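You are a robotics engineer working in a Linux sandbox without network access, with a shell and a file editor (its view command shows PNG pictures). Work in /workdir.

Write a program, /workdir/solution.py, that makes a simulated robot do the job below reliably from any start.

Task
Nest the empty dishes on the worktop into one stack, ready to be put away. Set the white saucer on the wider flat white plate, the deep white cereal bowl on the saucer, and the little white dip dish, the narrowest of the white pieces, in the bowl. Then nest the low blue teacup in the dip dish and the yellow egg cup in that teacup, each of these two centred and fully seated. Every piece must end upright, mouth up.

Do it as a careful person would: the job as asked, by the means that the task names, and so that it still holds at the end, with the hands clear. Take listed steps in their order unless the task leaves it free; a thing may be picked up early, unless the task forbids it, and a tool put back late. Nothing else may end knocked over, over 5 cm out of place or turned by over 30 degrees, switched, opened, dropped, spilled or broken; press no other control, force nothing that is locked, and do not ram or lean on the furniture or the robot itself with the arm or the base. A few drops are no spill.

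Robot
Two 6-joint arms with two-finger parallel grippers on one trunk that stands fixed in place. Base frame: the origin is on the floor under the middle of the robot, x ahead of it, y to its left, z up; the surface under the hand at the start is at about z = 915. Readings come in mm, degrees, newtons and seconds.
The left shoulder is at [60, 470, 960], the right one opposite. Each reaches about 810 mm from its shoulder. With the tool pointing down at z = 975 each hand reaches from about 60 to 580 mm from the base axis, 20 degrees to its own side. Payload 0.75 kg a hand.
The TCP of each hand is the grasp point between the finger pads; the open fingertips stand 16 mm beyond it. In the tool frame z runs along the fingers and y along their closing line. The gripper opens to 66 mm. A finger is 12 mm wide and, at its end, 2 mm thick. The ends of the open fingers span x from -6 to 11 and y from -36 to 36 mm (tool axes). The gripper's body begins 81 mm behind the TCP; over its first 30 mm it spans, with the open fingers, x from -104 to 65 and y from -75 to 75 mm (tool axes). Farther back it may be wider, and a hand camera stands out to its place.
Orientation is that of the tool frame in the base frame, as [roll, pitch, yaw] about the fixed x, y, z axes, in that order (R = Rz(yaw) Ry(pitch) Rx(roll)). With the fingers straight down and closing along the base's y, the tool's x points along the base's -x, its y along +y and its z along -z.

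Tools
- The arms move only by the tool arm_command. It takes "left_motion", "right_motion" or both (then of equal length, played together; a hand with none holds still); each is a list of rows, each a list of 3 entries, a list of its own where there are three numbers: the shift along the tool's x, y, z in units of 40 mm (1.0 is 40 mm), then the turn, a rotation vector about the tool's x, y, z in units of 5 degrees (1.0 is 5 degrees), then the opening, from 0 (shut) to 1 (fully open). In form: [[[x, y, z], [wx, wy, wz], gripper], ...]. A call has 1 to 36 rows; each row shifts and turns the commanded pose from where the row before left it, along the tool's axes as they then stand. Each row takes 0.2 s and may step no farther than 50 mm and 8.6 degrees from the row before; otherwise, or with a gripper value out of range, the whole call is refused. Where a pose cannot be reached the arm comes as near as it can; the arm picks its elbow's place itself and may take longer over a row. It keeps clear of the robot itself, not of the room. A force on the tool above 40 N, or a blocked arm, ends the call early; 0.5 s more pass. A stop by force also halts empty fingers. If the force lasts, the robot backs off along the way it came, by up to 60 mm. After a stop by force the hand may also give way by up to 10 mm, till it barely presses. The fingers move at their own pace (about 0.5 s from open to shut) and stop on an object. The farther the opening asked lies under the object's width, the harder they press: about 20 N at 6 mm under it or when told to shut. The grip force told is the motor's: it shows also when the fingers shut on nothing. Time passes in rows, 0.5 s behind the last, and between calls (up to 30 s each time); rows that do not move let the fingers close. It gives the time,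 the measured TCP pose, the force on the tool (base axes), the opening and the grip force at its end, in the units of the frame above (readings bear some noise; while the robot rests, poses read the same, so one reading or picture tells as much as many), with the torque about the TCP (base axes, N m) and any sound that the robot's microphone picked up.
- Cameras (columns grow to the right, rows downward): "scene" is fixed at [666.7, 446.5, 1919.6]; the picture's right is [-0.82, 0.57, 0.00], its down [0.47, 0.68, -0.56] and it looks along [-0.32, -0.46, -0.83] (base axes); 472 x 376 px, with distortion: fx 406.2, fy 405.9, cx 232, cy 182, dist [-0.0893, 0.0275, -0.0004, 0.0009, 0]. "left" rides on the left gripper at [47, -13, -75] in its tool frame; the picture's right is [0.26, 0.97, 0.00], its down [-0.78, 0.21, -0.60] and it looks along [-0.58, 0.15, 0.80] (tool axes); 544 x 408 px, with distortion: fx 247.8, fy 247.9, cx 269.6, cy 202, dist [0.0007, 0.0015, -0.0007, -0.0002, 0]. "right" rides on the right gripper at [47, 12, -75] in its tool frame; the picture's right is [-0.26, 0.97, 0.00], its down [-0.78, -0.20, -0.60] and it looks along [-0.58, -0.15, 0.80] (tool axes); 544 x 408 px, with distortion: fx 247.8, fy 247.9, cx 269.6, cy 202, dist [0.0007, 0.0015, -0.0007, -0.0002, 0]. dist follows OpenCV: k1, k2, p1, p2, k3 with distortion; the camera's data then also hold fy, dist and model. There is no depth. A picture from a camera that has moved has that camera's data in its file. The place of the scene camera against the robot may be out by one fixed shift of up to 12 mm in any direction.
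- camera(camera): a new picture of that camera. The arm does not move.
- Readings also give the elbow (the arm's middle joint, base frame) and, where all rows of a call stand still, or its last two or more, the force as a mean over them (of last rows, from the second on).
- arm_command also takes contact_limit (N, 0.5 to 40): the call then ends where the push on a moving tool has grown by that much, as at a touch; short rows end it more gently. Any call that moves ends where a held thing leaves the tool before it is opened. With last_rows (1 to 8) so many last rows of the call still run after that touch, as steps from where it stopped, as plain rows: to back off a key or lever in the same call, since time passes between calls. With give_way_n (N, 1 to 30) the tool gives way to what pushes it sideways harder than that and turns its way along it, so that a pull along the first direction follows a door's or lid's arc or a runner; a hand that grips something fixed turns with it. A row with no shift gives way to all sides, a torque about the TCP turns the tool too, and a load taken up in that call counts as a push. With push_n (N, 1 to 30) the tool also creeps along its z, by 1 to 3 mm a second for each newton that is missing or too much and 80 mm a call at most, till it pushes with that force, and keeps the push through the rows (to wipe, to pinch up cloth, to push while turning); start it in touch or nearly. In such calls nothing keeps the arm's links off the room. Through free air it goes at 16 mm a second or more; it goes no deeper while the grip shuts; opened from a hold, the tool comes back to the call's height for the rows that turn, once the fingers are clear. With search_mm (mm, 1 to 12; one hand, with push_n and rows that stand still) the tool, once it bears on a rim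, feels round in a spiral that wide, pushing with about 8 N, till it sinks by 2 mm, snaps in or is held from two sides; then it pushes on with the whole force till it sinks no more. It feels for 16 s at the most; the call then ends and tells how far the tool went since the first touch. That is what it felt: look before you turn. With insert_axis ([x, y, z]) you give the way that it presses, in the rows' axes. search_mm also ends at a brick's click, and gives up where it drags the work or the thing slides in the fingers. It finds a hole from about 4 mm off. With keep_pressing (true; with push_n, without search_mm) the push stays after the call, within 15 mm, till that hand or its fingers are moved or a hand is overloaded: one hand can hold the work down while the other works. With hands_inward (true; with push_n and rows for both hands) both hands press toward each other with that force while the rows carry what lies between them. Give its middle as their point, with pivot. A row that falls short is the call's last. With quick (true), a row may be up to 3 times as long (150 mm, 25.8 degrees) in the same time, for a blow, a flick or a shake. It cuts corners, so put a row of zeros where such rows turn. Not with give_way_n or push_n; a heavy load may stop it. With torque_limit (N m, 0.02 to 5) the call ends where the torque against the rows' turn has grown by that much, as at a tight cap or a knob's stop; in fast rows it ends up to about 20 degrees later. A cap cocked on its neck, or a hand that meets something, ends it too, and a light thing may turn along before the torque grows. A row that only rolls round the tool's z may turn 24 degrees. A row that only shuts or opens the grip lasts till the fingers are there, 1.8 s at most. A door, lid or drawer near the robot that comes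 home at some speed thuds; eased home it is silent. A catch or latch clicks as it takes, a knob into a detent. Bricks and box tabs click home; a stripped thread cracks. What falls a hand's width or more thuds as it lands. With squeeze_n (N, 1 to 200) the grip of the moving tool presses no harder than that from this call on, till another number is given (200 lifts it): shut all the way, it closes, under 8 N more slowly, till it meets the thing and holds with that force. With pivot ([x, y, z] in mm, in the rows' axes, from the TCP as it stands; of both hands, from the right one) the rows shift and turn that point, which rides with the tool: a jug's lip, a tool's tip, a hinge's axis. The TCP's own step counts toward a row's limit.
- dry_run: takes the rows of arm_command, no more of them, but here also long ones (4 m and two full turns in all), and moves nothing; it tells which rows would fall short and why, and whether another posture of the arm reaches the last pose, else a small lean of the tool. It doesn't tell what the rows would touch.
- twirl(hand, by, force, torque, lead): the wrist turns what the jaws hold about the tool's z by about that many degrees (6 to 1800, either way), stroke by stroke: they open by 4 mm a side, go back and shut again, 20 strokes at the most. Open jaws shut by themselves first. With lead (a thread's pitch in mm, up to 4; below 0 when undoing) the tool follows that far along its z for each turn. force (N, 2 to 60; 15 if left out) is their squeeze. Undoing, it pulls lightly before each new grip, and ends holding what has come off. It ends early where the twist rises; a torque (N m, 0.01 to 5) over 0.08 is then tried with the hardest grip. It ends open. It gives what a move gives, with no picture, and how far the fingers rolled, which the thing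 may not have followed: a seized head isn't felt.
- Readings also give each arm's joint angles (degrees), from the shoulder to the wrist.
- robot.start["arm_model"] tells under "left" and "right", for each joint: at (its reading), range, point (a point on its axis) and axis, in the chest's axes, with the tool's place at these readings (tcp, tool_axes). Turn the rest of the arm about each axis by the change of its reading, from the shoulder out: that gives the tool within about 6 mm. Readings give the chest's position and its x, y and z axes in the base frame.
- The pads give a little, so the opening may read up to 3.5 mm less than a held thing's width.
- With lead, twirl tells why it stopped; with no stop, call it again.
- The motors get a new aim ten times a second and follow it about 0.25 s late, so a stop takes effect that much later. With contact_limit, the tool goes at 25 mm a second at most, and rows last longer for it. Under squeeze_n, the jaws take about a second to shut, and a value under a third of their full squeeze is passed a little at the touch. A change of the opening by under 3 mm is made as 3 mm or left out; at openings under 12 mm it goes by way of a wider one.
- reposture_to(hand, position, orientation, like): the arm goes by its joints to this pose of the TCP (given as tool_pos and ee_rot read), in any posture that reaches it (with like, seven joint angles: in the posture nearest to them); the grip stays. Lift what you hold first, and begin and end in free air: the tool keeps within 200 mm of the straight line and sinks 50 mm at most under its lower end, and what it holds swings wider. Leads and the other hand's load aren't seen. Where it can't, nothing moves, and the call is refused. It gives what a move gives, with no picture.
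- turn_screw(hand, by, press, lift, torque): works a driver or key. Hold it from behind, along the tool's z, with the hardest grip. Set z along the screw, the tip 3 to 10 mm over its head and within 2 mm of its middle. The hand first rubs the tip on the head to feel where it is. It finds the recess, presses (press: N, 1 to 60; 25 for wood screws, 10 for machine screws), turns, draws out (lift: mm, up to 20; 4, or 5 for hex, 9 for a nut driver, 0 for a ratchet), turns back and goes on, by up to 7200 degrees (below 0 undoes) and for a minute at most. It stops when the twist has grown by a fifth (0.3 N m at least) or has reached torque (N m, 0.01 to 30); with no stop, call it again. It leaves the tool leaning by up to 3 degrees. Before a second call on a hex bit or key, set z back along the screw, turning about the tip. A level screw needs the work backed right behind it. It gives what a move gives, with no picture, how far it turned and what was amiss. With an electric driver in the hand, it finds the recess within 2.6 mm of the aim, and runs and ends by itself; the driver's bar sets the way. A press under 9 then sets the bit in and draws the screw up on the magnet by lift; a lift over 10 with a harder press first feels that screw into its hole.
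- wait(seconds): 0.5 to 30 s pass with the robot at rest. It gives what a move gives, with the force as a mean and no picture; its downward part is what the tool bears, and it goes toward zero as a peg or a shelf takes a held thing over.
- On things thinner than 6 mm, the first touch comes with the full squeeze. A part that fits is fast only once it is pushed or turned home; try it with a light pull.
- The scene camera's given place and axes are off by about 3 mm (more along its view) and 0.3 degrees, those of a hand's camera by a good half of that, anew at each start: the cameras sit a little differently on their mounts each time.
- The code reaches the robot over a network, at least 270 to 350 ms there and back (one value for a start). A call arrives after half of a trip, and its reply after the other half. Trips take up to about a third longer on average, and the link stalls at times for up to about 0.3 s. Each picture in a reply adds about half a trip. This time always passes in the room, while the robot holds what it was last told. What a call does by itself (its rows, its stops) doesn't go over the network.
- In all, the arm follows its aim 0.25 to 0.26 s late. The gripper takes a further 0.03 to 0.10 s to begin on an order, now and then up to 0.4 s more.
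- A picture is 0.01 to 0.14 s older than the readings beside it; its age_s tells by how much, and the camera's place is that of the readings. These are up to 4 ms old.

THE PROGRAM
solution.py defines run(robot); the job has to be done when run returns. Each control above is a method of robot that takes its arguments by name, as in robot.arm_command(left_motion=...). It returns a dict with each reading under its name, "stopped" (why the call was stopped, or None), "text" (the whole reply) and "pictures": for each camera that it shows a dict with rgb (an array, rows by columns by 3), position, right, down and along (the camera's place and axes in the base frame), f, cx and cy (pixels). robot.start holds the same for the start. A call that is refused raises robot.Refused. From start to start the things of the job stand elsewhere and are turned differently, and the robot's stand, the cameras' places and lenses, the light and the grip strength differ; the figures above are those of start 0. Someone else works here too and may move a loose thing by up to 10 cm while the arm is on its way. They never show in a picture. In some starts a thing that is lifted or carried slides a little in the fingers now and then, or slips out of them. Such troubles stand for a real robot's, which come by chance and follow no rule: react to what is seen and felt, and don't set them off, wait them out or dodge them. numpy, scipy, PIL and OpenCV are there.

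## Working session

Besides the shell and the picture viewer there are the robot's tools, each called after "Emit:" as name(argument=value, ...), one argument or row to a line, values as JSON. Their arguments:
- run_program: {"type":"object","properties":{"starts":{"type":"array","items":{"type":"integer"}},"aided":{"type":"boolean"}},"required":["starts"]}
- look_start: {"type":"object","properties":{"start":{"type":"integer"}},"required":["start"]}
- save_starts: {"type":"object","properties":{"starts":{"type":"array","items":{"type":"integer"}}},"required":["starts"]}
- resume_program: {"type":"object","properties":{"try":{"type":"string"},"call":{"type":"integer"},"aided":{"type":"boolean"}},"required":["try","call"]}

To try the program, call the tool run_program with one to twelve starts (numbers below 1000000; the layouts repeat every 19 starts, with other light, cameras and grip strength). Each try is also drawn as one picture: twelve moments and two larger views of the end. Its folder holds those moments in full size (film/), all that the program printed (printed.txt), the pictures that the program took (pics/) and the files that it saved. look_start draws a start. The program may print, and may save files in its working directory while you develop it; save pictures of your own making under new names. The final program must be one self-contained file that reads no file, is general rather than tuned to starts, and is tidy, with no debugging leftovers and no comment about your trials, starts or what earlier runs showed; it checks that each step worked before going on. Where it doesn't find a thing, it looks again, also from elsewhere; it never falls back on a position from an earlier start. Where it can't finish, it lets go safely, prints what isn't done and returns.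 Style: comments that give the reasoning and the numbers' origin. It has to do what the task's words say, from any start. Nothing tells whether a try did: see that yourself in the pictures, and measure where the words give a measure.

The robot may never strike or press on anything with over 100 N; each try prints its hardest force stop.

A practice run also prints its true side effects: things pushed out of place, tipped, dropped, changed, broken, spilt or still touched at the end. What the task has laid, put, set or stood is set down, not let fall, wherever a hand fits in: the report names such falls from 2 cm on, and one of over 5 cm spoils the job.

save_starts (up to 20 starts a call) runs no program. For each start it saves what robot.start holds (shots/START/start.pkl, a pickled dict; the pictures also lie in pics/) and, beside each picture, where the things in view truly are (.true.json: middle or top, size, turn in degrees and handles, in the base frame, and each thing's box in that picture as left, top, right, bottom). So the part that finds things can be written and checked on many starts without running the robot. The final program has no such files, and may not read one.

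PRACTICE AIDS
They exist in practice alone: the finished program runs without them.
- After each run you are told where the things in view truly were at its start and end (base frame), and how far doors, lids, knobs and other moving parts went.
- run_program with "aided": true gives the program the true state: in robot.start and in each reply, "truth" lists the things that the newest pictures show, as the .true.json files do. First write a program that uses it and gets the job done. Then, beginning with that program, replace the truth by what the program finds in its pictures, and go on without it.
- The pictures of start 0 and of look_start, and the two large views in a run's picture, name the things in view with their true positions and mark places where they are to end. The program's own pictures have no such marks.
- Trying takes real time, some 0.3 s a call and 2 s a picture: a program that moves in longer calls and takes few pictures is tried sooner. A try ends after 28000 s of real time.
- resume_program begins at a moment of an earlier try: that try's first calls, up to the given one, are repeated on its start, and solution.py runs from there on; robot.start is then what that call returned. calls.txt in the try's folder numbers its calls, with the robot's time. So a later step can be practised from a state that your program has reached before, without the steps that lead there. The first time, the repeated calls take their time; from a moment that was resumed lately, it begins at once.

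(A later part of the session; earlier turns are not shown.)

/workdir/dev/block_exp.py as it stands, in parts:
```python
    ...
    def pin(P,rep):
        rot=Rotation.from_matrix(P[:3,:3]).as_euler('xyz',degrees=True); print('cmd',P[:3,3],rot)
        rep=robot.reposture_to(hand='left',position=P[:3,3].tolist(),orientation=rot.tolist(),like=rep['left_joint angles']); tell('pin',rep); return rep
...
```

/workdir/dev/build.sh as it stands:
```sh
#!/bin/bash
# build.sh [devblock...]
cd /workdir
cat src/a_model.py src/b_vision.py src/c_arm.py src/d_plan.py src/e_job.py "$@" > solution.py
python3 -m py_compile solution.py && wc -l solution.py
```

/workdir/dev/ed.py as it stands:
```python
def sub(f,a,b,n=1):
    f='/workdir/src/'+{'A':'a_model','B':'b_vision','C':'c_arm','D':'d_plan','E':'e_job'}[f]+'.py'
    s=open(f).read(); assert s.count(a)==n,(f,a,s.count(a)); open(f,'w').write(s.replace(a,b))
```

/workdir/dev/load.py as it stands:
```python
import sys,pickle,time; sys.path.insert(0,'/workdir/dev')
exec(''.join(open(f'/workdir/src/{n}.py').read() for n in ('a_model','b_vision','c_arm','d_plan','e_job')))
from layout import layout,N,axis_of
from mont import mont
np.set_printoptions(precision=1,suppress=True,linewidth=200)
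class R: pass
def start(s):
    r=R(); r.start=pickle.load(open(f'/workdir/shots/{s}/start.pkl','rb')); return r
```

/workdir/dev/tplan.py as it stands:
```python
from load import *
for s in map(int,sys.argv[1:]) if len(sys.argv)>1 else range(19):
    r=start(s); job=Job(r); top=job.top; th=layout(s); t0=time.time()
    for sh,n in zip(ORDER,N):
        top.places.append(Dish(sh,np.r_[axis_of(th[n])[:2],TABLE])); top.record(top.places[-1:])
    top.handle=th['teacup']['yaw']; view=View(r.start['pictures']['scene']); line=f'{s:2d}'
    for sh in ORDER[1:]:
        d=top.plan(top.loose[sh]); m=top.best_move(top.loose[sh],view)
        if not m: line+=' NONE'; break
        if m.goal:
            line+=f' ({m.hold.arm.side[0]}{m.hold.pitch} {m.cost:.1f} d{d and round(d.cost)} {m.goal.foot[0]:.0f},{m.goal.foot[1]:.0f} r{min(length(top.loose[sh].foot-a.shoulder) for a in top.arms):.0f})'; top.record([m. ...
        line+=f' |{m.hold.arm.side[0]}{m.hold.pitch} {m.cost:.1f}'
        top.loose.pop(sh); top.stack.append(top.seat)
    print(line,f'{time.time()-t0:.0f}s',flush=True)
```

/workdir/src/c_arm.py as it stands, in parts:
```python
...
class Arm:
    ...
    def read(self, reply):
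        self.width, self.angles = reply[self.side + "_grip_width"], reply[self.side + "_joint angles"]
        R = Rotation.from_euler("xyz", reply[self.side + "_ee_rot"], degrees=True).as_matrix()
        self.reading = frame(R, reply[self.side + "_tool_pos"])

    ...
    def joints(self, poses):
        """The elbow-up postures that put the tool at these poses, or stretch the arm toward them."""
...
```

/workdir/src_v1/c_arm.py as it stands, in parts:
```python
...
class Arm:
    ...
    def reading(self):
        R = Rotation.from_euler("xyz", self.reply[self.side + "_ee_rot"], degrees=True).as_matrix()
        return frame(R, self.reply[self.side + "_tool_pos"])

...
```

```bash
cd /workdir/dev; cat > /tmp/e1.py <<'EOF'
from ed import sub
sub('C','''    def send(self, commands=()):
        """Command these postures, a row or more to each; with none, only the fingers move."""
        if self.command is None:  # rows are steps, so the pose that they start from has to be pinned
            self.command, self.play = self.joints(self.reading), np.zeros(6)
            rotation = Rotation.from_matrix(self.reading[:3, :3]).as_euler("xyz", degrees=True)
            self.robot.reposture_to(hand=self.side, position=self.reading[:3, 3].tolist(),
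                                    orientation=rotation.tolist(), like=self.angles)
        postures =''','''    def pin(self):
        """Rows are steps, so the pose that they start from has to be set outright whenever it is not known."""
        if self.command is None:
            self.command, self.play = self.joints(self.reading), np.zeros(6)
            rotation = Rotation.from_matrix(self.reading[:3, :3]).as_euler("xyz", degrees=True)
            self.robot.reposture_to(hand=self.side, position=self.reading[:3, 3].tolist(),
                                    orientation=rotation.tolist(), like=self.angles)
            self.read(self.robot.wait(seconds=0.5))  # till the joints have sagged

    def send(self, commands=()):
        """Command these postures, a row or more to each; with none, only the fingers move."""
        self.pin()
        postures =''')
sub('C','''            short = [key for key in reply if key.startswith(self.side + " hand") and len(commands)]
            if reply["stopped"] or short:
''','''            short = [key for key in reply if key.startswith(self.side + " hand")]
            if reply["stopped"] or (short and len(commands)):
''')
sub('C','''        self.command = postures[-1]

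    def follow''','''        self.command = None if short else postures[-1]  # a row that falls short changes it, even one that stands still

    def follow''')
sub('C','''        if self.command is None:
            self.send()
        sag =''','''        self.pin()
        sag =''')
EOF
cp /tmp/e1.py e1.py; python3 e1.py; awk 'length>120' ../src/*.py; time python3 tplan.py 2>&1 | tail -30
```

```text
 0 |l0 2.5 |r0 0.3 |r-12 0.6 |l-36 4.2 |r-36 2.5 2s
 1 |l0 0.7 |r0 0.6 |r-24 1.2 |l-24 1.2 (r-60 14.3 dNone 370,-145 r718) |r-36 1.4 6s
 2 |l0 2.4 |r0 0.4 |r-24 1.2 |l-36 1.8 (r-48 13.3 dNone 420,-195 r699) |r-36 1.4 6s
 3 |l0 0.7 |r-24 0.9 |r-24 3.8 |l-36 1.9 (r-60 17.8 dNone 445,-270 r736) |r-36 3.6 5s
 4 |l0 1.0 |r-12 0.9 |r-24 6.0 |l-36 1.8 (r-60 16.9 dNone 420,-220 r733) |r-36 3.1 5s
 5 |l0 0.6 |r-12 0.8 (r-36 11.9 dNone 320,-70 r658) |l-24 1.6 |l-12 0.8 (r-48 13.6 dNone 320,-70 r704) |l-36 1.5 9s
 6 |r0 2.2 |r0 0.5 |r-24 1.5 |l-36 1.6 (r-68 18.3 dNone 445,-220 r738) |r-36 1.5 5s
 7 |l0 1.6 |r0 0.3 |r-12 0.9 |l-36 4.3 (r-48 12.6 dNone 445,-270 r693) |r-24 0.8 6s
 8 |l0 1.7 |r0 0.4 |r-24 1.4 (l-36 12.3 dNone 370,105 r630) |r-36 2.7 |r-36 1.5 14s
 9 |r0 2.5 |r0 0.3 |r-12 0.9 (l-48 12.4 dNone 345,30 r690) |r-24 1.0 (r-68 18.5 dNone 470,-345 r748) |r-24 0.8 10s
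10 |l0 1.2 |r0 0.3 |r-12 0.6 |l-36 2.8 |r-36 1.6 2s
11 |r0 1.2 |r0 0.4 |r-24 1.1 |l-36 6.3 |r-36 2.3 2s
12 |l0 4.1 |r0 0.4 |r-24 2.1 (l-48 12.7 dNone 395,30 r680) |r-36 1.6 (r-60 14.7 dNone 470,-320 r721) |r-36 1.5 12s
13 |l0 0.7 |r0 0.7 |r-24 2.7 |l-24 1.2 |l-36 2.8 2s
14 |l0 1.2 |r0 0.4 |r-12 1.0 |l-36 1.9 (r-48 12.8 dNone 420,-220 r700) |r-24 0.9 6s
15 |l0 0.7 |r0 0.7 |r-24 3.3 |l-12 1.1 (r-68 18.9 dNone 345,-295 r741) |r-36 1.9 5s
16 |l0 1.1 |r0 0.5 |r-24 2.0 |l-24 1.5 (r-60 15.3 dNone 320,-120 r733) |r-36 1.6 6s
17 |l0 2.2 |r-36 3.7 (r-36 10.6 dNone 345,-45 r626) |l-24 1.0 |l-24 1.2 (r-68 17.8 dNone 320,55 r735) |l-24 1.2 17s
18 |l0 0.6 |l0 0.3 |l-24 1.3 |l-24 0.8 |l-36 1.3 2s
real	2m2.052s
user	1m59.159s
sys	0m2.830s
```

```bash
cd /workdir; cat src/b_vision.py
```

```text
# ---------------------------------------------------------------- seeing

BINS = 16  # edge directions told apart in the coarse search


class View:
    """One picture, made ready for finding dishes in it."""

    def __init__(self, picture, scale=1.0):
        self.picture, self.scale, self.focal = picture, scale, picture["f"] * scale
        axes = np.array([picture["right"], picture["down"], picture["along"]]).T
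        self.pose = self.as_read = frame(axes, picture["position"])
        self.pivot, self.doubt = self.eye, doubt_of(30, 6, 0.2)  # of the camera's pose against what it sees
        rgb = cv2.resize(picture["rgb"].astype(np.float32), None, fx=scale, fy=scale, interpolation=cv2.INTER_AREA)
        grey = rgb.mean(2)
        self.rows, self.columns = grey.shape
        # The pale worktop fills much of each picture: it sets exposure and white balance.
        level = np.percentile(grey, 80)
        white = np.median(rgb[(grey > 0.8 * min(level, 240)) & (grey < 250)], axis=0)
        rgb *= white.mean() / white
        blue = (rgb[..., 2] - rgb[..., :2].mean(2)) / level
        # Each channel is scaled so that a slope of 1 per pixel is an edge just over the grain.
        self.channels = [(c / grain).astype(np.float32) for c, grain in
                         ((grey / level, 0.008), (np.maximum(blue, 0), 0.02), (np.maximum(-blue, 0), 0.03))]
        # Twice the grain is taken for true colour; the blur spreads it over the pale lip of a cup.
        self.coloured = cv2.GaussianBlur(self.channels[BLUE] + self.channels[YELLOW], (0, 0), 2) > 2
        # The robot is dark and colourless; nothing is known of what lies behind it.
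        dark = (cv2.GaussianBlur(grey, (0, 0), 1.2) < 0.45 * level) & (abs(cv2.GaussianBlur(blue, (0, 0), 1.5)) < 0.05)
        dark = cv2.morphologyEx(dark.astype(np.uint8), cv2.MORPH_OPEN, np.ones((5, 5), np.uint8))
        self.blind = cv2.dilate(dark, np.ones((7, 7), np.uint8)).astype(bool)
        self.blind[:3] = self.blind[-3:] = self.blind[:, :3] = self.blind[:, -3:] = True
        self.maps = {}

    @property
    def eye(self):
        return self.pose[:3, 3]

    def moved(self, M):
        view = copy(self)
        view.pose, view.pivot = M @ self.pose, apply(M, self.pivot)
        return view

    def shifted(self, v):
        return self.moved(shifted(np.eye(4), v))

    def project(self, points):
        local = (points - self.eye) @ self.pose[:3, :3]
        depth = np.maximum(local[..., 2], 1.0)
        x, y = local[..., 0] / depth, local[..., 1] / depth
        k1, k2, p1, p2, k3 = self.picture["dist"]
        r2 = np.minimum(x * x + y * y, 2.5)  # the polynomial holds only as far as the corners
        k = 1 + r2 * (k1 + r2 * (k2 + r2 * k3))
        u = self.picture["f"] * (x * k + 2 * p1 * x * y + p2 * (r2 + 2 * x * x)) + self.picture["cx"]
        v = self.picture["fy"] * (y * k + p1 * (r2 + 2 * y * y) + 2 * p2 * x * y) + self.picture["cy"]
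        return np.clip((np.stack([u, v], -1) + 0.5) * self.scale - 0.5, -3000, 3000)

    def index(self, pixels):
        whole = np.rint(pixels).astype(int)
        return np.clip(whole[..., 1], 0, self.rows - 1), np.clip(whole[..., 0], 0, self.columns - 1)

    def shows(self, point, border=0):
        u, v = self.project(point)
        return -border < u < self.columns + border and -border < v < self.rows + border

    def edge_maps(self, channel):
        """For each direction, how far each pixel is more of a falling edge than its surroundings."""
        if channel not in self.maps:
            image = self.channels[channel]
            # Taking off the broad blur leaves sharp edges and drops soft shadows.
            gy, gx = np.gradient(cv2.GaussianBlur(image, (0, 0), 1) - cv2.GaussianBlur(image, (0, 0), 4))
            maps = []
            for c, s, _ in circle(1, 0, BINS).astype(np.float32):
                edge = np.tanh(np.maximum(-(gx * c + gy * s) - abs(gy * c - gx * s), 0))
                edge = cv2.GaussianBlur(edge, (0, 0), 1.2)
                maps.append((edge - cv2.blur(edge, (21, 21))) * ~self.blind)
            self.maps[channel] = np.array(maps)
        return self.maps[channel]

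    def outline(self, dish):
        """The points of the dish that make its silhouette."""
        points = apply(dish.pose, np.vstack([circle(r, z) for r, z in dish.shape.wall]))
        rays = points - self.eye
        ahead = unit(rays.mean(0))
        across = unit(np.cross(ahead, self.pose[:3, 1]))
        flat = np.c_[rays @ across, rays @ np.cross(ahead, across)] / np.maximum(rays @ ahead, 1)[:, None]
        return points[cv2.convexHull(flat.astype(np.float32), returnPoints=False).ravel()]

    def behind(self, points, dish):
        """Which points fall on the dish's silhouette, or within 3 pixels of it."""
        hull = self.project(self.outline(dish)).astype(np.float32)
        return np.array([cv2.pointPolygonTest(hull, p, True) > -3 for p in self.project(points).tolist()], bool)

    def under_rim(self, points, dish):
        """Which points in the dish are hidden by its near wall."""
        local, eye = apply(inv(dish.pose), points), apply(inv(dish.pose), self.eye)
        rise = dish.shape.height - local[:, 2]
        at_rim = local + (eye - local) * (rise / np.maximum(eye[2] - local[:, 2], 1e-3))[:, None]
        return (rise > 0) & (length(at_rim[:, :2]) > dish.shape.radius - 6)

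    def trace(self, loop, spacing):
        """Points spaced evenly in the picture along a closed curve, and its outward normals there."""
        loop = np.vstack([loop, loop[:1]])
        pixels = self.project(loop)
        inside = np.clip(pixels, -60, [self.columns + 60, self.rows + 60])
        arc = np.r_[0, np.cumsum(length(np.diff(inside, axis=0)) + 1e-6)]
        marks = np.linspace(0, arc[-1], max(int(arc[-1] / spacing), 16), endpoint=False)
        before, points, after = (np.stack([np.interp((marks + d) % arc[-1], arc, c) for c in loop.T], 1)
                                 for d in (-1.5, 0, 1.5))
        along = unit(self.project(after) - self.project(before))
        sense = np.sign(np.sum(pixels[:-1, 0] * pixels[1:, 1] - pixels[:-1, 1] * pixels[1:, 0]))
        return points, sense * np.c_[along[:, 1], -along[:, 0]]

    def edges(self, dish, company, spacing=3):
        """The edges that the dish should show: points, normals, weights, channels; then its weight if it stood alone.

        The two weights are for a channel that falls along the normal and for one that
        rises.  A lip catches more light than what lies on either side of it, as a rule.
        """
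        shape, to_dish = dish.shape, inv(dish.pose)
        eye = apply(to_dish, self.eye)
        from_above = eye[2] > shape.height + 8
        parts = []

        def near(points):
            return unit(apply(to_dish, points)[:, :2]) @ eye[:2] > 0.6 * shape.radius

        def add(points, normals, keep, weights, channel):
            count = len(points[keep])
            parts.append((points[keep], normals[keep], np.tile(weights, (count, 1)), np.full(count, channel)))

        points, normals = self.trace(self.outline(dish), spacing)
        if shape.colour == WHITE:
            add(points, normals, slice(None), (1, 0.6), WHITE)
        else:  # the cups are pale inside, and their far lip is too thin to show colour
            lip = (apply(to_dish, points)[:, 2] > shape.height - 1.5) & from_above
            add(points, normals, ~lip, (1, 0), shape.colour)
            # That lip is darker than the worktop, but lighter than the shaded inside of the stack.
            add(points, normals, lip, (0.6, 0.3) if len(company) > 1 else (0.3, 0.6), WHITE)
        if shape.lip and from_above:
            inner = apply(dish.pose, circle(shape.radius - shape.lip, shape.height - 0.5))
            points, normals = self.trace(inner, spacing)
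            add(points, -normals, near(points), (1, 0), shape.colour)
            if shape.colour == WHITE:
                add(points, -normals, ~near(points), (0.6, 0), WHITE)
        if shape.ring:
            points, normals = self.trace(apply(dish.pose, circle(*shape.ring)), spacing)
            if shape.colour == WHITE:
                add(points, normals, ~self.under_rim(points, dish), (0.5, 0.3), WHITE)
            else:
                footward = normals @ (self.project(dish.foot) - self.project(dish.top)) > 0
                add(points, normals, footward & ~self.behind(points, dish), (1, 0), shape.colour)
        points, normals, weights, channels = (np.concatenate(p) for p in zip(*parts))
        keep = np.ones(len(points), bool)
        for other in company:
            if other.shape is not shape and length((other.foot - dish.foot)[:2]) < other.shape.radius + shape.radius:
                keep &= ~(self.behind if other.foot[2] > dish.foot[2] else self.under_rim)(points, other)
        return points[keep], normals[keep], weights[keep], channels[keep], weights.max(1).sum()

    def scan(self, dishes, shifts, company):
        """Edge evidence for the dishes, moved together by each of these small shifts; hidden edges give none."""
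        evidence, total = np.zeros(len(shifts)), 1e-9
        size = max(np.ptp(self.project(self.outline(d)), axis=0).max() for d in dishes)
        for dish in dishes:
            points, normals, weights, channels, expected = self.edges(dish, company, np.clip(size / 14, 3, 15))
            way = np.rint(np.arctan2(normals[:, 1], normals[:, 0]) / (2 * np.pi) * BINS).astype(int)
            rows, columns = self.index(self.project(points + shifts[:, None]))
            for channel in set(channels):
                m, maps = channels == channel, self.edge_maps(channel)
                falling, rising = (maps[(way[m] + k) % BINS, rows[:, m], columns[:, m]] for k in (0, BINS // 2))
                evidence += np.maximum(falling * weights[m, 0], rising * weights[m, 1]).sum(1)
            total += expected
        return evidence / total

    def search(self, dishes, half_x, half_y, half_z=0, company=(), count=4):
        """The likeliest shifts of a group of dishes, best first."""
        middle = dishes[0].top
        distance = length(middle - self.eye)
        pixel = distance / self.focal
        # Where the height is in doubt too, the plane that is searched is tipped toward the camera.
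        plane = turn(swing(UP, (self.eye - middle) * [half_z ** 2, half_z ** 2, half_x ** 2])).T
        # An outline keeps its form over a patch of about a tenth of its distance.
        step = 1.7 * pixel
        patch = grid(*[min(0.06 * distance, half_x)] * 2, step, (-half_z, 0, half_z) if half_z > 5 else (0,))
        pitch = np.ptp(patch[:, 0]) + step
        shifts, evidence, patch = [np.zeros((1, 3))], [np.zeros(1)], patch @ plane
        for cell in grid(half_x + 0.4 * pitch, half_y + 0.4 * pitch, pitch) @ plane:
            if self.shows(middle + cell, border=dishes[0].shape.radius / pixel):
                there = [d.stepped(cell) for d in dishes]
                shifts.append(cell + patch)
                evidence.append(self.scan(there, patch, [*there, *(d for d in company if d not in dishes)]))
        shifts, evidence, best = np.vstack(shifts), np.concatenate(evidence), []
        for _ in range(count):
            best.append(shifts[evidence.argmax()])
            evidence[length(shifts - best[-1]) < 7 * pixel] = -1
        return best

    def measure(self, dish, company, reach):
        """Find the true edge within `reach` pixels of each expected one.

        Returns the points, the pixels by which each mm in x, y, z moves their edge, the offsets and
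        the strengths; then the weight of the edges that are borne out, visible and expected.
        """
        points, normals, weights, channels, expected = self.edges(dish, company)
        pixels = self.project(points)
        free = ~self.blind[self.index(pixels)]
        points, normals, weights, channels, pixels = (a[free] for a in (points, normals, weights, channels, pixels))
        if not len(points):
            return points, points, np.zeros(0), np.zeros(0), (0, 0, expected)
        steps = np.arange(-int(2 * reach) - 12, int(2 * reach) + 13) / 2
        lines = pixels[:, None] + steps[:, None] * normals[:, None]
        along = np.c_[-normals[:, 1], normals[:, 0]][:, None]
        profiles = np.zeros(lines.shape[:2])
        for channel, k in product(set(channels), range(-2, 3)):  # a mean along the edge quiets the grain
            m = channels == channel
            profiles[m] += cv2.remap(self.channels[channel], (lines + k * along)[m].astype(np.float32), None,
                                     cv2.INTER_LINEAR, borderMode=cv2.BORDER_REPLICATE) / 5
        sharp, broad = (gaussian_filter1d(profiles, s, axis=1, order=1) for s in (1.6, 8))
        fall = (2 * (broad - sharp) * ~self.blind[self.index(lines)])[:, 11:-11]
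        left, size, right = abs(fall[:, :-2]), abs(fall[:, 1:-1]), abs(fall[:, 2:])
        steps = steps[12:-12]
        strength = ((size >= left) & (size > right)) * np.tanh(0.6 * size ** 2)
        strength *= np.where(fall[:, 1:-1] > 0, weights[:, :1], weights[:, 1:])
        best = np.arange(len(points)), (strength * np.exp(-(steps / reach) ** 2)).argmax(1)
        # The top of a parabola through the peak gives the fraction of a step.
        fraction = (right - left)[best] / np.maximum((2 * size - left - right)[best], 1e-9)
        offsets, strength = steps[best[1]] + 0.25 * np.clip(fraction, -1, 1), strength[best]
        rates = ((self.project(points + 0.1 * np.eye(3)[:, None]) - pixels) * normals).sum(2).T / 0.1
        hits = strength * np.exp(-(offsets / 1.2) ** 2)
        if dish.shape.colour == WHITE and len(company) == 1:  # the teacup and the mugs have the dip dish's rim
            hits *= ~self.coloured[self.index(pixels)]
        # A cup has to show its colour, for its pale lip alone could be any white rim.
        borne_out = min(hits.sum(), 3 * hits[channels == dish.shape.colour].sum())
        return points, rates, offsets, strength, (borne_out, weights.max(1).sum(), expected)

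    def bare(self, spots, radius, dishes):
        """Which spots of the worktop show no edge of anything within this radius, the known dishes aside."""
        sharp, broad = (cv2.GaussianBlur(self.channels[WHITE], (0, 0), s) for s in (1, 2))
        busy = (abs(sharp - broad) > 3).astype(np.uint8)
        for dish in dishes:
            hull = cv2.convexHull(self.project(dish.skin()[:, :3]).astype(np.int32))
            cv2.polylines(cv2.fillConvexPoly(busy, hull, 0), [hull], True, 0, thickness=16)
        patch = grid(radius, radius, 4)
        at = self.index(self.project(spots[:, None] + patch[length(patch) < radius]))
        return (busy | self.blind)[at].mean(1) < 0.05

    def handle_bearing(self, cup):
        """Where the cup's handle points: the bearing whose loop is blue, or else hidden behind the cup."""
        loop = np.array([[50, 0, 54], [58, 0, 54], [64, 0, 48], [65.5, 0, 40], [61, 0, 30], [52, 0, 23], [44, 0, 19]])
        bearings, scores = np.arange(0, 360, 5), []
        for bearing in bearings:
            points = apply(cup.pose, loop @ about(UP, bearing).T)
            at = self.index(self.project(points))
            blue = np.clip(self.channels[BLUE][at] / 4, 0, 1)
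            scores.append(np.where(self.behind(points, cup) | self.blind[at], 0.4, blue).mean())
        return bearings[gaussian_filter1d(scores, 1.5, mode="wrap").argmax()]


@dataclass(frozen=True)
class Sighting:
    """Dishes that stand together, and the pictures that show them.

    The dishes are the datum: it is the cameras that are moved to fit, and each dish only within its doubt.
    """
    views: list
    dishes: list
    doubt: np.ndarray = None  # that the fit leaves of the last camera's pose

    @property
    def rating(self):
        """How well the pictures bear out the dishes; each counts by how much of it is in sight."""
        return sum(d.match * d.seen for d in self.dishes) / max(sum(d.seen for d in self.dishes), 0.4)

    @property
    def support(self):
        """The measure for comparing fits: edges count for or against, so nothing is gained by hiding a dish."""
        return sum(d.seen * (d.match - 0.45) for d in self.dishes)

    def sure(self, least=0.7):
        """Whether the group is there as a whole, and both its last dish and the rest by themselves."""
        *rest, last = self.dishes
        return (self.rating > least and last.match > least - 0.1 and last.seen > 0.15
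                and (not rest or replace(self, dishes=rest).rating > least - 0.15))

    def shifted(self, v):
        return replace(self, views=[view.shifted(v) for view in self.views], dishes=[d.stepped(v) for d in self.dishes])

    def as_from(self, view):
        """The dishes, where they are if the last camera stands where it was thought to."""
        return self.shifted((view.eye - self.views[-1].eye) * FLAT).dishes

    def joined(self, earlier):
        """This sighting and an earlier one as one, starting with the last dish where their lines of sight cross."""
        *others, last = self.dishes
        points = np.array([last.top, earlier.dishes[-1].top])
        rays = unit(points - [self.views[-1].eye, earlier.views[-1].eye])
        across = np.eye(3) - 0.99 * rays[:, None] * rays[..., None]  # the rest settles lines that are all but parallel
        crossing = np.linalg.solve(across.sum(0), (across @ points[..., None]).sum(0)).ravel()
        return Sighting(earlier.views + self.views, [*others, last.stepped(crossing - last.top)]).fitted(4)

    def stepped(self, steps):
        views = [view.moved(shifted(turned_about(view.pivot, [*step[3:], 0]), step[:3]))
                 for view, step in zip(self.views, steps)]
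        return Sighting(views, [d.stepped(step[:3], step[3:]) for d, step in zip(self.dishes, steps[len(views):])])

    def fitted(self, widest=5):
        """Cameras and dishes, fitted to the edges by robust least squares within an ever narrower band."""
        def motion(points, rates, pivot, axes):
            return np.c_[rates, np.radians(np.cross(points - pivot, rates)) @ axes[:3, :2]]

        prior = inv(block_diag(*(thing.doubt for thing in self.views + self.dishes)))
        x = np.zeros(len(prior))
        for reach in (*np.geomspace(widest, 2, int(widest / 2) + 3), 2, 2):
            now, rows, tallies = self.stepped(x.reshape(-1, 5)), [], np.zeros((len(self.dishes), 3))
            for (v, view), (i, dish) in product(enumerate(now.views), enumerate(now.dishes)):
                points, rates, offsets, strength, tally = view.measure(dish, now.dishes, reach)
                J = np.zeros((len(points), len(x) // 5, 5))
                J[:, v] = -motion(points, rates, view.pivot, np.eye(3))
                J[:, len(now.views) + i] = motion(points, rates, dish.top, dish.pose)
                rows.append((J.reshape(-1, len(x)), offsets, strength))
                tallies[i] += tally
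            J, offsets, strength = (np.concatenate(r) for r in zip(*rows))
            step = np.zeros(len(x))
            for _ in range(4):
                # Neighbouring points err together, so each counts as less sure than it is.
                w = strength / (1 + ((offsets - J @ step) / (0.3 * reach)) ** 2) / (0.8 * reach) ** 2
                doubt = inv(J.T @ (J * w[:, None]) + prior)
                step = doubt @ (J.T @ (w * offsets) - prior @ x)
            x += step
        now, last = self.stepped(x.reshape(-1, 5)), slice(5 * len(self.views) - 5, 5 * len(self.views))
        dishes = [replace(d, match=borne_out / max(visible, 10) / d.shape.usual, seen=visible / max(expected, 1))
                  for d, (borne_out, visible, expected) in zip(now.dishes, tallies)]
        return Sighting(now.views, dishes, doubt[last, last])


def best_of(sightings):
    return max(sightings, key=lambda sighting: sighting.support)


def ways_to_lie(dishes):
    """All the ways in which a group may be found: a cup by itself upright or lying any way, others as they are."""
    axes = [about(UP, bearing) @ about(Y_AXIS, tilt) @ UP
            for bearing, tilt in product(range(0, 360, 20), dishes[0].shape.tipped)]
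    return [[dishes[0].at_rest(axis)] for axis in (UP, *axes)] if axes else [dishes]


def locate(view, dishes, half):
    """Find a group of dishes within `half` mm of where it is thought to be, then each doubtful one in it."""
    def one_by_one(found):
        for i, dish in reversed(list(enumerate(dishes))):
            # A dish that others hide would only be drawn to their edges.
            if dish.spread > 2 and (dish is dishes[-1] or found.dishes[i].seen > 0.35):
                reach, count = 4 * dish.spread, 1 + int(dish.spread / 5)
                others = (replace(found, dishes=[*found.dishes[:i], dish.stepped(shift), *found.dishes[i + 1:]])
                          for shift in found.views[0].search([dish], reach, reach, 0, found.dishes, count)
                          if length(dish.top + shift - found.dishes[i].top) > 2)
                found = best_of([found, *(other.fitted(4) for other in others)])
        return found

    firm = [d for d in dishes if d.spread < 6]
    shifts = view.search(firm, half, half, min(half / 2, 8) * (half < 60), dishes, 3 if half > 15 else 1)
    return best_of(one_by_one(Sighting([view.shifted(-shift)], dishes).fitted()) for shift in shifts)
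```

```bash
cd /workdir; rm -rf src_v8; cp -r src src_v8; dev/build.sh dev/block_dev.py; cat dev/brief.sh; cat dev/ends.py
```

```text
1752 solution.py
#!/bin/bash
# brief.sh run...   condensed trace
for r in "$@"; do echo "=== $r"; head -400 runs/$r/trace.txt | grep -E "^##|^PLAN| out |stopped|^calls|Error|lifted|BOTH.*T[0-9]+$" | grep -v BOTH | sed -E 's/ +/ /g; s/\. / /g; s/\.\]/]/g; s/bearings/b/; s/ handle.*//; s/ cost / c/' | cut -c1-150; done
"""ends.py: rows 'start  saucer plate bowl dip teacup(x y z yaw) egg' on stdin"""
import sys,numpy as np
for line in sys.stdin:
    v=np.array(line.split(),float)
    if not len(v): continue
    s,sa,pl,bo,di,te,yaw,eg=v[0],v[1:4],v[4:7],v[7:10],v[10:13],v[13:16].copy(),v[16],v[17:20]
    te[:2]-=13*np.array([np.cos(np.radians(yaw)),np.sin(np.radians(yaw))])
    d=lambda a,b:f'{np.hypot(*(a-b)[:2]):4.1f}/{(a-b)[2]:3.0f}'
    print(int(s),'sau',d(sa,pl),'bowl',d(bo,sa),'dip',d(di,bo),'cup',d(te,di),'egg',d(eg,te),'egg-dip',d(eg,di))
```

Emit:
run_program(
  starts=[122,127,119,84,128,129,130,131,132,133],
  aided=true,
)

```text
start 122: the program ran to its end; ended at 586 s after 253 calls; force stops 0; side effects: none; picture: runs/031_start122/film.png
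truly, at the start (base frame, mm): saucer middle [381.0, 340.0, 925.0], turned -98.0 degrees; side plate middle [480.0, -80.0, 925.0], turned -90.0 degrees; cereal bowl middle [373.0, -407.0, 949.0], turned -83.0 degrees; dip dish middle [624.0, -369.0, 930.0], turned 88.0 degrees; teacup middle [585.0, 110.0, 946.0], turned -84.0 degrees; egg cup middle [541.0, -224.0, 946.0], turned -1.0 degrees
truly, at the end (base frame, mm): saucer middle [481.0, -80.0, 931.0], turned -109.0 degrees; side plate middle [480.0, -80.0, 925.0], turned -90.0 degrees; cereal bowl middle [483.0, -79.0, 961.0], turned -78.0 degrees; dip dish middle [482.0, -74.0, 950.0], turned 129.0 degrees; teacup middle [479.0, -81.0, 977.0], turned -121.0 degrees; egg cup middle [485.0, -70.0, 983.0], turned 0.0 degrees; dish brush middle [580.0, 580.0, 935.0], turned 88.0 degrees
truly, parts that move: top drawer slides from 0 (shut) to 575 (open) mm: 0 at the start, 0 to 0 on the way, 0 at the end; kettle switch turns from 0 (shut) to 14 (open) degrees: 0 at the start, 0 to 0 on the way, 0 at the end; kettle lid turns from 0 (shut) to 82 (open) degrees: -0 at the start, -0 to -0 on the way, -0 at the end; second drawer slides from 0 (shut) to 575 (open) mm: 0 at the start, 0 to 0 on the way, 0 at the end; left base cupboard door turns from 0 (shut) to 108 (open) degrees: 0 at the start, 0 to 0 on the way, 0 at the end; spray bottle trigger turns from 0 (shut) to 20 (open) degrees: -0 at the start, -0 to -0 on the way, -0 at the end
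All six dishes are nested.

start 127: the program ran to its end; ended at 329 s after 128 calls; force stops 0; side effects: none; picture: runs/031_start127/film.png
truly, at the start (base frame, mm): saucer middle [273.0, 283.0, 925.0], turned -95.0 degrees; side plate middle [352.0, 55.0, 925.0], turned -2.0 degrees; cereal bowl middle [346.0, -208.0, 949.0], turned -76.0 degrees; dip dish middle [547.0, -148.0, 930.0], turned 48.0 degrees; teacup middle [497.0, 262.0, 946.0], turned 172.0 degrees; egg cup middle [537.0, 47.0, 946.0], turned 107.0 degrees
truly, at the end (base frame, mm): saucer middle [370.0, 139.0, 942.0], turned -105.0 degrees; side plate middle [354.0, 58.0, 925.0], turned 1.0 degrees; cereal bowl middle [349.0, -191.0, 949.0], turned -71.0 degrees; dip dish middle [547.0, -148.0, 930.0], turned 48.0 degrees; teacup middle [497.0, 262.0, 946.0], turned 172.0 degrees; egg cup middle [537.0, 47.0, 946.0], turned 107.0 degrees; blue dish cloth middle [566.0, -586.0, 919.0], its own corners [[584.0, -589.0, 917.0], [485.0, -655.0, 919.0], [630.0, -643.0, 916.0], [623.0, -498.0, 918.0]], 73% lying open
truly, parts that move: kettle switch turns from 0 (shut) to 14 (open) degrees: 0 at the start, 0 to 0 on the way, 0 at the end; kettle lid turns from 0 (shut) to 82 (open) degrees: -0 at the start, -0 to -0 on the way, -0 at the end; left base cupboard door turns from 0 (shut) to 108 (open) degrees: 0 at the start, 0 to 0 on the way, 0 at the end
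Setback: the bowl does not show over the stack
Stopped: the saucer is nowhere to be seen.
Not in the stack: bowl, dip dish, teacup, egg cup

start 119: the program ran to its end; ended at 631 s after 260 calls; force stops 0; side effects: none; picture: runs/031_start119/film.png
truly, at the start (base frame, mm): saucer middle [286.0, 313.0, 925.0], turned -177.0 degrees; side plate middle [304.0, 105.0, 925.0], turned -90.0 degrees; cereal bowl middle [363.0, -138.0, 949.0], turned -15.0 degrees; dip dish middle [564.0, -50.0, 930.0], turned -72.0 degrees; teacup middle [508.0, 207.0, 946.0], turned -31.0 degrees; egg cup middle [661.0, -106.0, 946.0], turned 19.0 degrees; blue dish cloth middle [566.0, -586.0, 919.0], its own corners [[584.0, -589.0, 917.0], [485.0, -655.0, 919.0], [631.0, -643.0, 916.0], [623.0, -498.0, 918.0]], 73% lying open
truly, at the end (base frame, mm): saucer middle [305.0, 108.0, 931.0], turned -175.0 degrees; side plate middle [304.0, 107.0, 925.0], turned -90.0 degrees; cereal bowl middle [306.0, 105.0, 961.0], turned -16.0 degrees; dip dish middle [309.0, 104.0, 950.0], turned -75.0 degrees; teacup middle [315.0, 100.0, 976.0], turned -24.0 degrees; egg cup middle [303.0, 106.0, 982.0], turned -3.0 degrees; blue dish cloth middle [566.0, -586.0, 919.0], its own corners [[584.0, -589.0, 917.0], [485.0, -655.0, 919.0], [631.0, -643.0, 916.0], [623.0, -498.0, 918.0]], 73% lying open
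truly, parts that move: kettle switch turns from 0 (shut) to 14 (open) degrees: 0 at the start, 0 to 0 on the way, 0 at the end; kettle lid turns from 0 (shut) to 82 (open) degrees: -0 at the start, -0 to -0 on the way, -0 at the end; spray bottle trigger turns from 0 (shut) to 20 (open) degrees: -0 at the start, -0 to -0 on the way, -0 at the end; left base cupboard door turns from 0 (shut) to 108 (open) degrees: 0 at the start, 0 to 0 on the way, 0 at the end
All six dishes are nested.

start 84: the program ran to its end; ended at 653 s after 268 calls; force stops 0; side effects: none; picture: runs/031_start84/film.png
truly, at the start (base frame, mm): saucer middle [381.0, 340.0, 925.0], turned -98.0 degrees; side plate middle [480.0, -80.0, 925.0], turned -90.0 degrees; cereal bowl middle [373.0, -407.0, 949.0], turned -83.0 degrees; dip dish middle [624.0, -369.0, 930.0], turned 88.0 degrees; teacup middle [585.0, 110.0, 946.0], turned -84.0 degrees; egg cup middle [541.0, -224.0, 946.0], turned -1.0 degrees; dish brush middle [580.0, 580.0, 935.0], turned 88.0 degrees
truly, at the end (base frame, mm): saucer middle [477.0, -68.0, 931.0], turned -106.0 degrees; side plate middle [475.0, -66.0, 925.0], turned -87.0 degrees; cereal bowl middle [476.0, -66.0, 961.0], turned -78.0 degrees; dip dish middle [474.0, -62.0, 950.0], turned 124.0 degrees; teacup middle [473.0, -70.0, 977.0], turned -102.0 degrees; egg cup middle [476.0, -58.0, 983.0], turned 3.0 degrees; dish brush middle [580.0, 580.0, 935.0], turned 88.0 degrees
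truly, parts that move: top drawer slides from 0 (shut) to 575 (open) mm: 0 at the start, 0 to 0 on the way, 0 at the end; kettle switch turns from 0 (shut) to 14 (open) degrees: 0 at the start, 0 to 0 on the way, 0 at the end; kettle lid turns from 0 (shut) to 82 (open) degrees: -0 at the start, -0 to -0 on the way, -0 at the end; spray bottle trigger turns from 0 (shut) to 20 (open) degrees: -0 at the start, -0 to -0 on the way, -0 at the end; second drawer slides from 0 (shut) to 575 (open) mm: 0 at the start, 0 to 0 on the way, 0 at the end; left base cupboard door turns from 0 (shut) to 108 (open) degrees: 0 at the start, 0 to 0 on the way, 0 at the end
Setback: the egg cup is not where it was
All six dishes are nested.

start 128: the program ran to its end; ended at 629 s after 278 calls; force stops 0; side effects: none; picture: runs/031_start128/film.png
truly, at the start (base frame, mm): saucer middle [358.0, 306.0, 925.0], turned -107.0 degrees; side plate middle [379.0, -50.0, 925.0], turned -8.0 degrees; cereal bowl middle [365.0, -399.0, 949.0], turned 88.0 degrees; dip dish middle [546.0, -321.0, 930.0], turned 106.0 degrees; teacup middle [539.0, 185.0, 946.0], turned 44.0 degrees; egg cup middle [685.0, -157.0, 946.0], turned -179.0 degrees; dish brush middle [580.0, 580.0, 935.0], turned 88.0 degrees
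truly, at the end (base frame, mm): saucer middle [382.0, -51.0, 931.0], turned -58.0 degrees; side plate middle [380.0, -51.0, 925.0], turned -10.0 degrees; cereal bowl middle [383.0, -50.0, 961.0], turned 121.0 degrees; dip dish middle [388.0, -49.0, 950.0], turned 141.0 degrees; teacup middle [396.0, -50.0, 977.0], turned 0.0 degrees; egg cup middle [384.0, -51.0, 983.0], turned 171.0 degrees; dish brush middle [580.0, 580.0, 935.0], turned 88.0 degrees
truly, parts that move: kettle lid turns from 0 (shut) to 82 (open) degrees: -0 at the start, -0 to -0 on the way, -0 at the end; kettle switch turns from 0 (shut) to 14 (open) degrees: 0 at the start, 0 to 0 on the way, 0 at the end; spray bottle trigger turns from 0 (shut) to 20 (open) degrees: -0 at the start, -0 to -0 on the way, -0 at the end; top drawer slides from 0 (shut) to 575 (open) mm: 0 at the start, 0 to 0 on the way, 0 at the end; second drawer slides from 0 (shut) to 575 (open) mm: 0 at the start, 0 to 0 on the way, 0 at the end; left base cupboard door turns from 0 (shut) to 108 (open) degrees: 0 at the start, 0 to 0 on the way, 0 at the end
Setback: the saucer is not where it was
All six dishes are nested.

start 129: the program ran to its end; ended at 595 s after 259 calls; force stops 0; side effects: none; picture: runs/031_start129/film.png
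truly, at the start (base frame, mm): saucer middle [327.0, 396.0, 925.0], turned 73.0 degrees; side plate middle [365.0, 49.0, 925.0], turned -92.0 degrees; cereal bowl middle [358.0, -320.0, 949.0], turned -21.0 degrees; dip dish middle [556.0, -112.0, 930.0], turned -49.0 degrees; teacup middle [519.0, 296.0, 946.0], turned 62.0 degrees; egg cup middle [672.0, -54.0, 946.0], turned -119.0 degrees; blue dish cloth middle [566.0, -636.0, 919.0], its own corners [[584.0, -639.0, 917.0], [485.0, -705.0, 919.0], [631.0, -693.0, 916.0], [623.0, -548.0, 918.0]], 73% lying open; kettle switch middle [678.0, -344.0, 953.0], turned to 0.0 degrees (shut 0.0, open 14.0)
truly, at the end (base frame, mm): saucer middle [367.0, 50.0, 931.0], turned 52.0 degrees; side plate middle [365.0, 50.0, 925.0], turned -92.0 degrees; cereal bowl middle [368.0, 52.0, 961.0], turned 10.0 degrees; dip dish middle [367.0, 57.0, 950.0], turned -26.0 degrees; teacup middle [374.0, 60.0, 977.0], turned 30.0 degrees; egg cup middle [363.0, 53.0, 983.0], turned -132.0 degrees; blue dish cloth middle [566.0, -636.0, 919.0], its own corners [[584.0, -639.0, 917.0], [485.0, -705.0, 919.0], [631.0, -693.0, 916.0], [623.0, -548.0, 918.0]], 73% lying open; dish brush middle [530.0, 680.0, 935.0], turned 88.0 degrees
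truly, parts that move: kettle switch turns from 0 (shut) to 14 (open) degrees: 0 at the start, 0 to 0 on the way, 0 at the end; kettle lid turns from 0 (shut) to 82 (open) degrees: -0 at the start, -0 to -0 on the way, -0 at the end; spray bottle trigger turns from 0 (shut) to 20 (open) degrees: -0 at the start, -0 to -0 on the way, -0 at the end; top drawer slides from 0 (shut) to 575 (open) mm: 0 at the start, 0 to 0 on the way, 0 at the end; second drawer slides from 0 (shut) to 575 (open) mm: 0 at the start, 0 to 0 on the way, 0 at the end; left base cupboard door turns from 0 (shut) to 108 (open) degrees: 0 at the start, 0 to 0 on the way, 0 at the end
All six dishes are nested.

start 130: the program ran to its end; ended at 565 s after 244 calls; force stops 0; side effects: none; picture: runs/031_start130/film.png
truly, at the start (base frame, mm): saucer middle [396.0, 325.0, 925.0], turned 95.0 degrees; side plate middle [378.0, 28.0, 925.0], turned 94.0 degrees; cereal bowl middle [349.0, -231.0, 949.0], turned 70.0 degrees; dip dish middle [546.0, -284.0, 930.0], turned 152.0 degrees; teacup middle [589.0, 198.0, 946.0], turned 93.0 degrees; egg cup middle [720.0, -155.0, 946.0], turned -142.0 degrees
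truly, at the end (base frame, mm): saucer middle [378.0, 28.0, 931.0], turned 55.0 degrees; side plate middle [379.0, 28.0, 925.0], turned 95.0 degrees; cereal bowl middle [381.0, 30.0, 961.0], turned 70.0 degrees; dip dish middle [380.0, 35.0, 950.0], turned 173.0 degrees; teacup middle [382.0, 43.0, 977.0], turned 80.0 degrees; egg cup middle [379.0, 30.0, 983.0], turned -153.0 degrees
truly, parts that move: kettle switch turns from 0 (shut) to 14 (open) degrees: 0 at the start, 0 to 0 on the way, 0 at the end; kettle lid turns from 0 (shut) to 82 (open) degrees: -0 at the start, -0 to -0 on the way, -0 at the end; spray bottle trigger turns from 0 (shut) to 20 (open) degrees: -0 at the start, -0 to -0 on the way, -0 at the end; top drawer slides from 0 (shut) to 575 (open) mm: 0 at the start, 0 to 0 on the way, 0 at the end; second drawer slides from 0 (shut) to 575 (open) mm: 0 at the start, 0 to 0 on the way, 0 at the end; left base cupboard door turns from 0 (shut) to 108 (open) degrees: 0 at the start, 0 to 0 on the way, 0 at the end
All six dishes are nested.

start 131: the program ran to its end; ended at 701 s after 289 calls; force stops 0; side effects: none; picture: runs/031_start131/film.png
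truly, at the start (base frame, mm): saucer middle [345.0, 342.0, 925.0], turned 4.0 degrees; side plate middle [463.0, 114.0, 925.0], turned -88.0 degrees; cereal bowl middle [368.0, -183.0, 949.0], turned -118.0 degrees; dip dish middle [549.0, -81.0, 930.0], turned 148.0 degrees; teacup middle [535.0, 297.0, 946.0], turned 106.0 degrees; egg cup middle [670.0, -63.0, 946.0], turned 165.0 degrees; blue dish cloth middle [616.0, -536.0, 919.0], its own corners [[634.0, -539.0, 917.0], [535.0, -605.0, 919.0], [681.0, -593.0, 916.0], [673.0, -448.0, 918.0]], 73% lying open
truly, at the end (base frame, mm): saucer middle [462.0, 117.0, 931.0], turned 12.0 degrees; side plate middle [463.0, 115.0, 925.0], turned -88.0 degrees; cereal bowl middle [464.0, 116.0, 961.0], turned -106.0 degrees; dip dish middle [461.0, 112.0, 950.0], turned 158.0 degrees; teacup middle [460.0, 120.0, 976.0], turned 106.0 degrees; egg cup middle [464.0, 107.0, 982.0], turned 153.0 degrees; blue dish cloth middle [616.0, -536.0, 919.0], its own corners [[634.0, -539.0, 917.0], [535.0, -605.0, 919.0], [681.0, -593.0, 916.0], [673.0, -448.0, 918.0]], 73% lying open
truly, parts that move: kettle lid turns from 0 (shut) to 82 (open) degrees: -0 at the start, -0 to -0 on the way, -0 at the end; kettle switch turns from 0 (shut) to 14 (open) degrees: 0 at the start, 0 to 0 on the way, 0 at the end; top drawer slides from 0 (shut) to 575 (open) mm: 0 at the start, 0 to 0 on the way, 0 at the end; left base cupboard door turns from 0 (shut) to 108 (open) degrees: 0 at the start, 0 to 0 on the way, 0 at the end; spray bottle trigger turns from 0 (shut) to 20 (open) degrees: -0 at the start, -0 to -0 on the way, -0 at the end
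Setback: the saucer is not where it was
All six dishes are nested.

start 132: the program ran to its end; ended at 814 s after 347 calls; force stops 5, the hardest at 41 N; side effects: none; picture: runs/031_start132/film.png
truly, at the start (base frame, mm): saucer middle [287.0, 715.0, 925.0], turned 153.0 degrees; side plate middle [373.0, 362.0, 925.0], turned -107.0 degrees; cereal bowl middle [306.0, 68.0, 949.0], turned -52.0 degrees; dip dish middle [531.0, 85.0, 930.0], turned 100.0 degrees; teacup middle [521.0, 648.0, 946.0], turned 36.0 degrees; egg cup middle [634.0, 278.0, 946.0], turned 130.0 degrees; ice cube tray middle [540.0, -520.0, 931.0], turned -88.0 degrees; blue dish cloth middle [566.0, -286.0, 919.0], its own corners [[584.0, -289.0, 917.0], [485.0, -355.0, 919.0], [631.0, -343.0, 916.0], [623.0, -198.0, 918.0]], 73% lying open; teaspoon middle [655.0, -530.0, 922.0], turned -80.0 degrees
truly, at the end (base frame, mm): saucer middle [373.0, 361.0, 931.0], turned 103.0 degrees; side plate middle [373.0, 362.0, 925.0], turned -107.0 degrees; cereal bowl middle [379.0, 364.0, 961.0], turned -40.0 degrees; dip dish middle [381.0, 360.0, 950.0], turned 127.0 degrees; teacup middle [389.0, 361.0, 976.0], turned 0.0 degrees; egg cup middle [681.0, 327.0, 946.0], turned 130.0 degrees; ice cube tray middle [540.0, -520.0, 931.0], turned -88.0 degrees; blue dish cloth middle [566.0, -286.0, 919.0], its own corners [[584.0, -289.0, 917.0], [485.0, -355.0, 919.0], [631.0, -343.0, 916.0], [623.0, -198.0, 918.0]], 73% lying open
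truly, parts that move: spray bottle trigger turns from 0 (shut) to 20 (open) degrees: -0 at the start, -0 to -0 on the way, -0 at the end; kettle switch turns from 0 (shut) to 14 (open) degrees: 0 at the start, 0 to 0 on the way, 0 at the end; kettle lid turns from 0 (shut) to 82 (open) degrees: -0 at the start, -0 to -0 on the way, -0 at the end; top drawer slides from 0 (shut) to 575 (open) mm: 0 at the start, 0 to 0 on the way, 0 at the end; left base cupboard door turns from 0 (shut) to 108 (open) degrees: 0 at the start, 0 to 0 on the way, 0 at the end; second drawer slides from 0 (shut) to 575 (open) mm: 0 at the start, 0 to 0 on the way, 0 at the end
Setback: the egg cup is not where it was
Setback: stopped in row 4 (left hand): the force on the tool passed its limit at 41 N (the readings are from after the stop); the commanded pose is now the measured one
Setback: stopped in row 3 (left hand): the force on the tool passed its limit at 40 N (the readings are from after the stop); the commanded pose is now the measured one
Setback: stopped in row 3 (left hand): the force on the tool passed its limit at 40 N (the readings are from after the stop); the commanded pose is now the measured one
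Setback: the egg cup is not where it was
Setback: the egg cup is not where it was
Setback: stopped in row 3 (left hand): the force on the tool passed its limit at 40 N (the readings are from after the stop); the commanded pose is now the measured one
Setback: stopped in row 3 (left hand): the force on the tool passed its limit at 40 N (the readings are from after the stop); the commanded pose is now the measured one
Setback: the egg cup is not where it was
Setback: the egg cup is not where it was
Stopped: too much has gone wrong.
Not in the stack: egg cup

start 133: the program ran to its end; ended at 535 s after 245 calls; force stops 0; side effects: none; picture: runs/031_start133/film.png
truly, at the start (base frame, mm): saucer middle [435.0, 256.0, 925.0], turned 111.0 degrees; side plate middle [312.0, -138.0, 925.0], turned 7.0 degrees; cereal bowl middle [364.0, -496.0, 949.0], turned -12.0 degrees; dip dish middle [497.0, -333.0, 930.0], turned 86.0 degrees; teacup middle [485.0, 70.0, 946.0], turned -159.0 degrees; egg cup middle [666.0, -251.0, 946.0], turned -85.0 degrees; dish brush middle [530.0, 530.0, 935.0], turned 88.0 degrees
truly, at the end (base frame, mm): saucer middle [307.0, -141.0, 931.0], turned 67.0 degrees; side plate middle [311.0, -139.0, 925.0], turned 6.0 degrees; cereal bowl middle [308.0, -142.0, 961.0], turned -1.0 degrees; dip dish middle [306.0, -138.0, 950.0], turned 87.0 degrees; teacup middle [298.0, -135.0, 976.0], turned 167.0 degrees; egg cup middle [311.0, -138.0, 983.0], turned -64.0 degrees; dish brush middle [530.0, 530.0, 935.0], turned 88.0 degrees
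truly, parts that move: kettle switch turns from 0 (shut) to 14 (open) degrees: 0 at the start, 0 to 0 on the way, 0 at the end; kettle lid turns from 0 (shut) to 82 (open) degrees: -0 at the start, -0 to -0 on the way, -0 at the end; spray bottle trigger turns from 0 (shut) to 20 (open) degrees: -0 at the start, -0 to -0 on the way, -0 at the end
Setback: the bowl is not where it was
All six dishes are nested.
```

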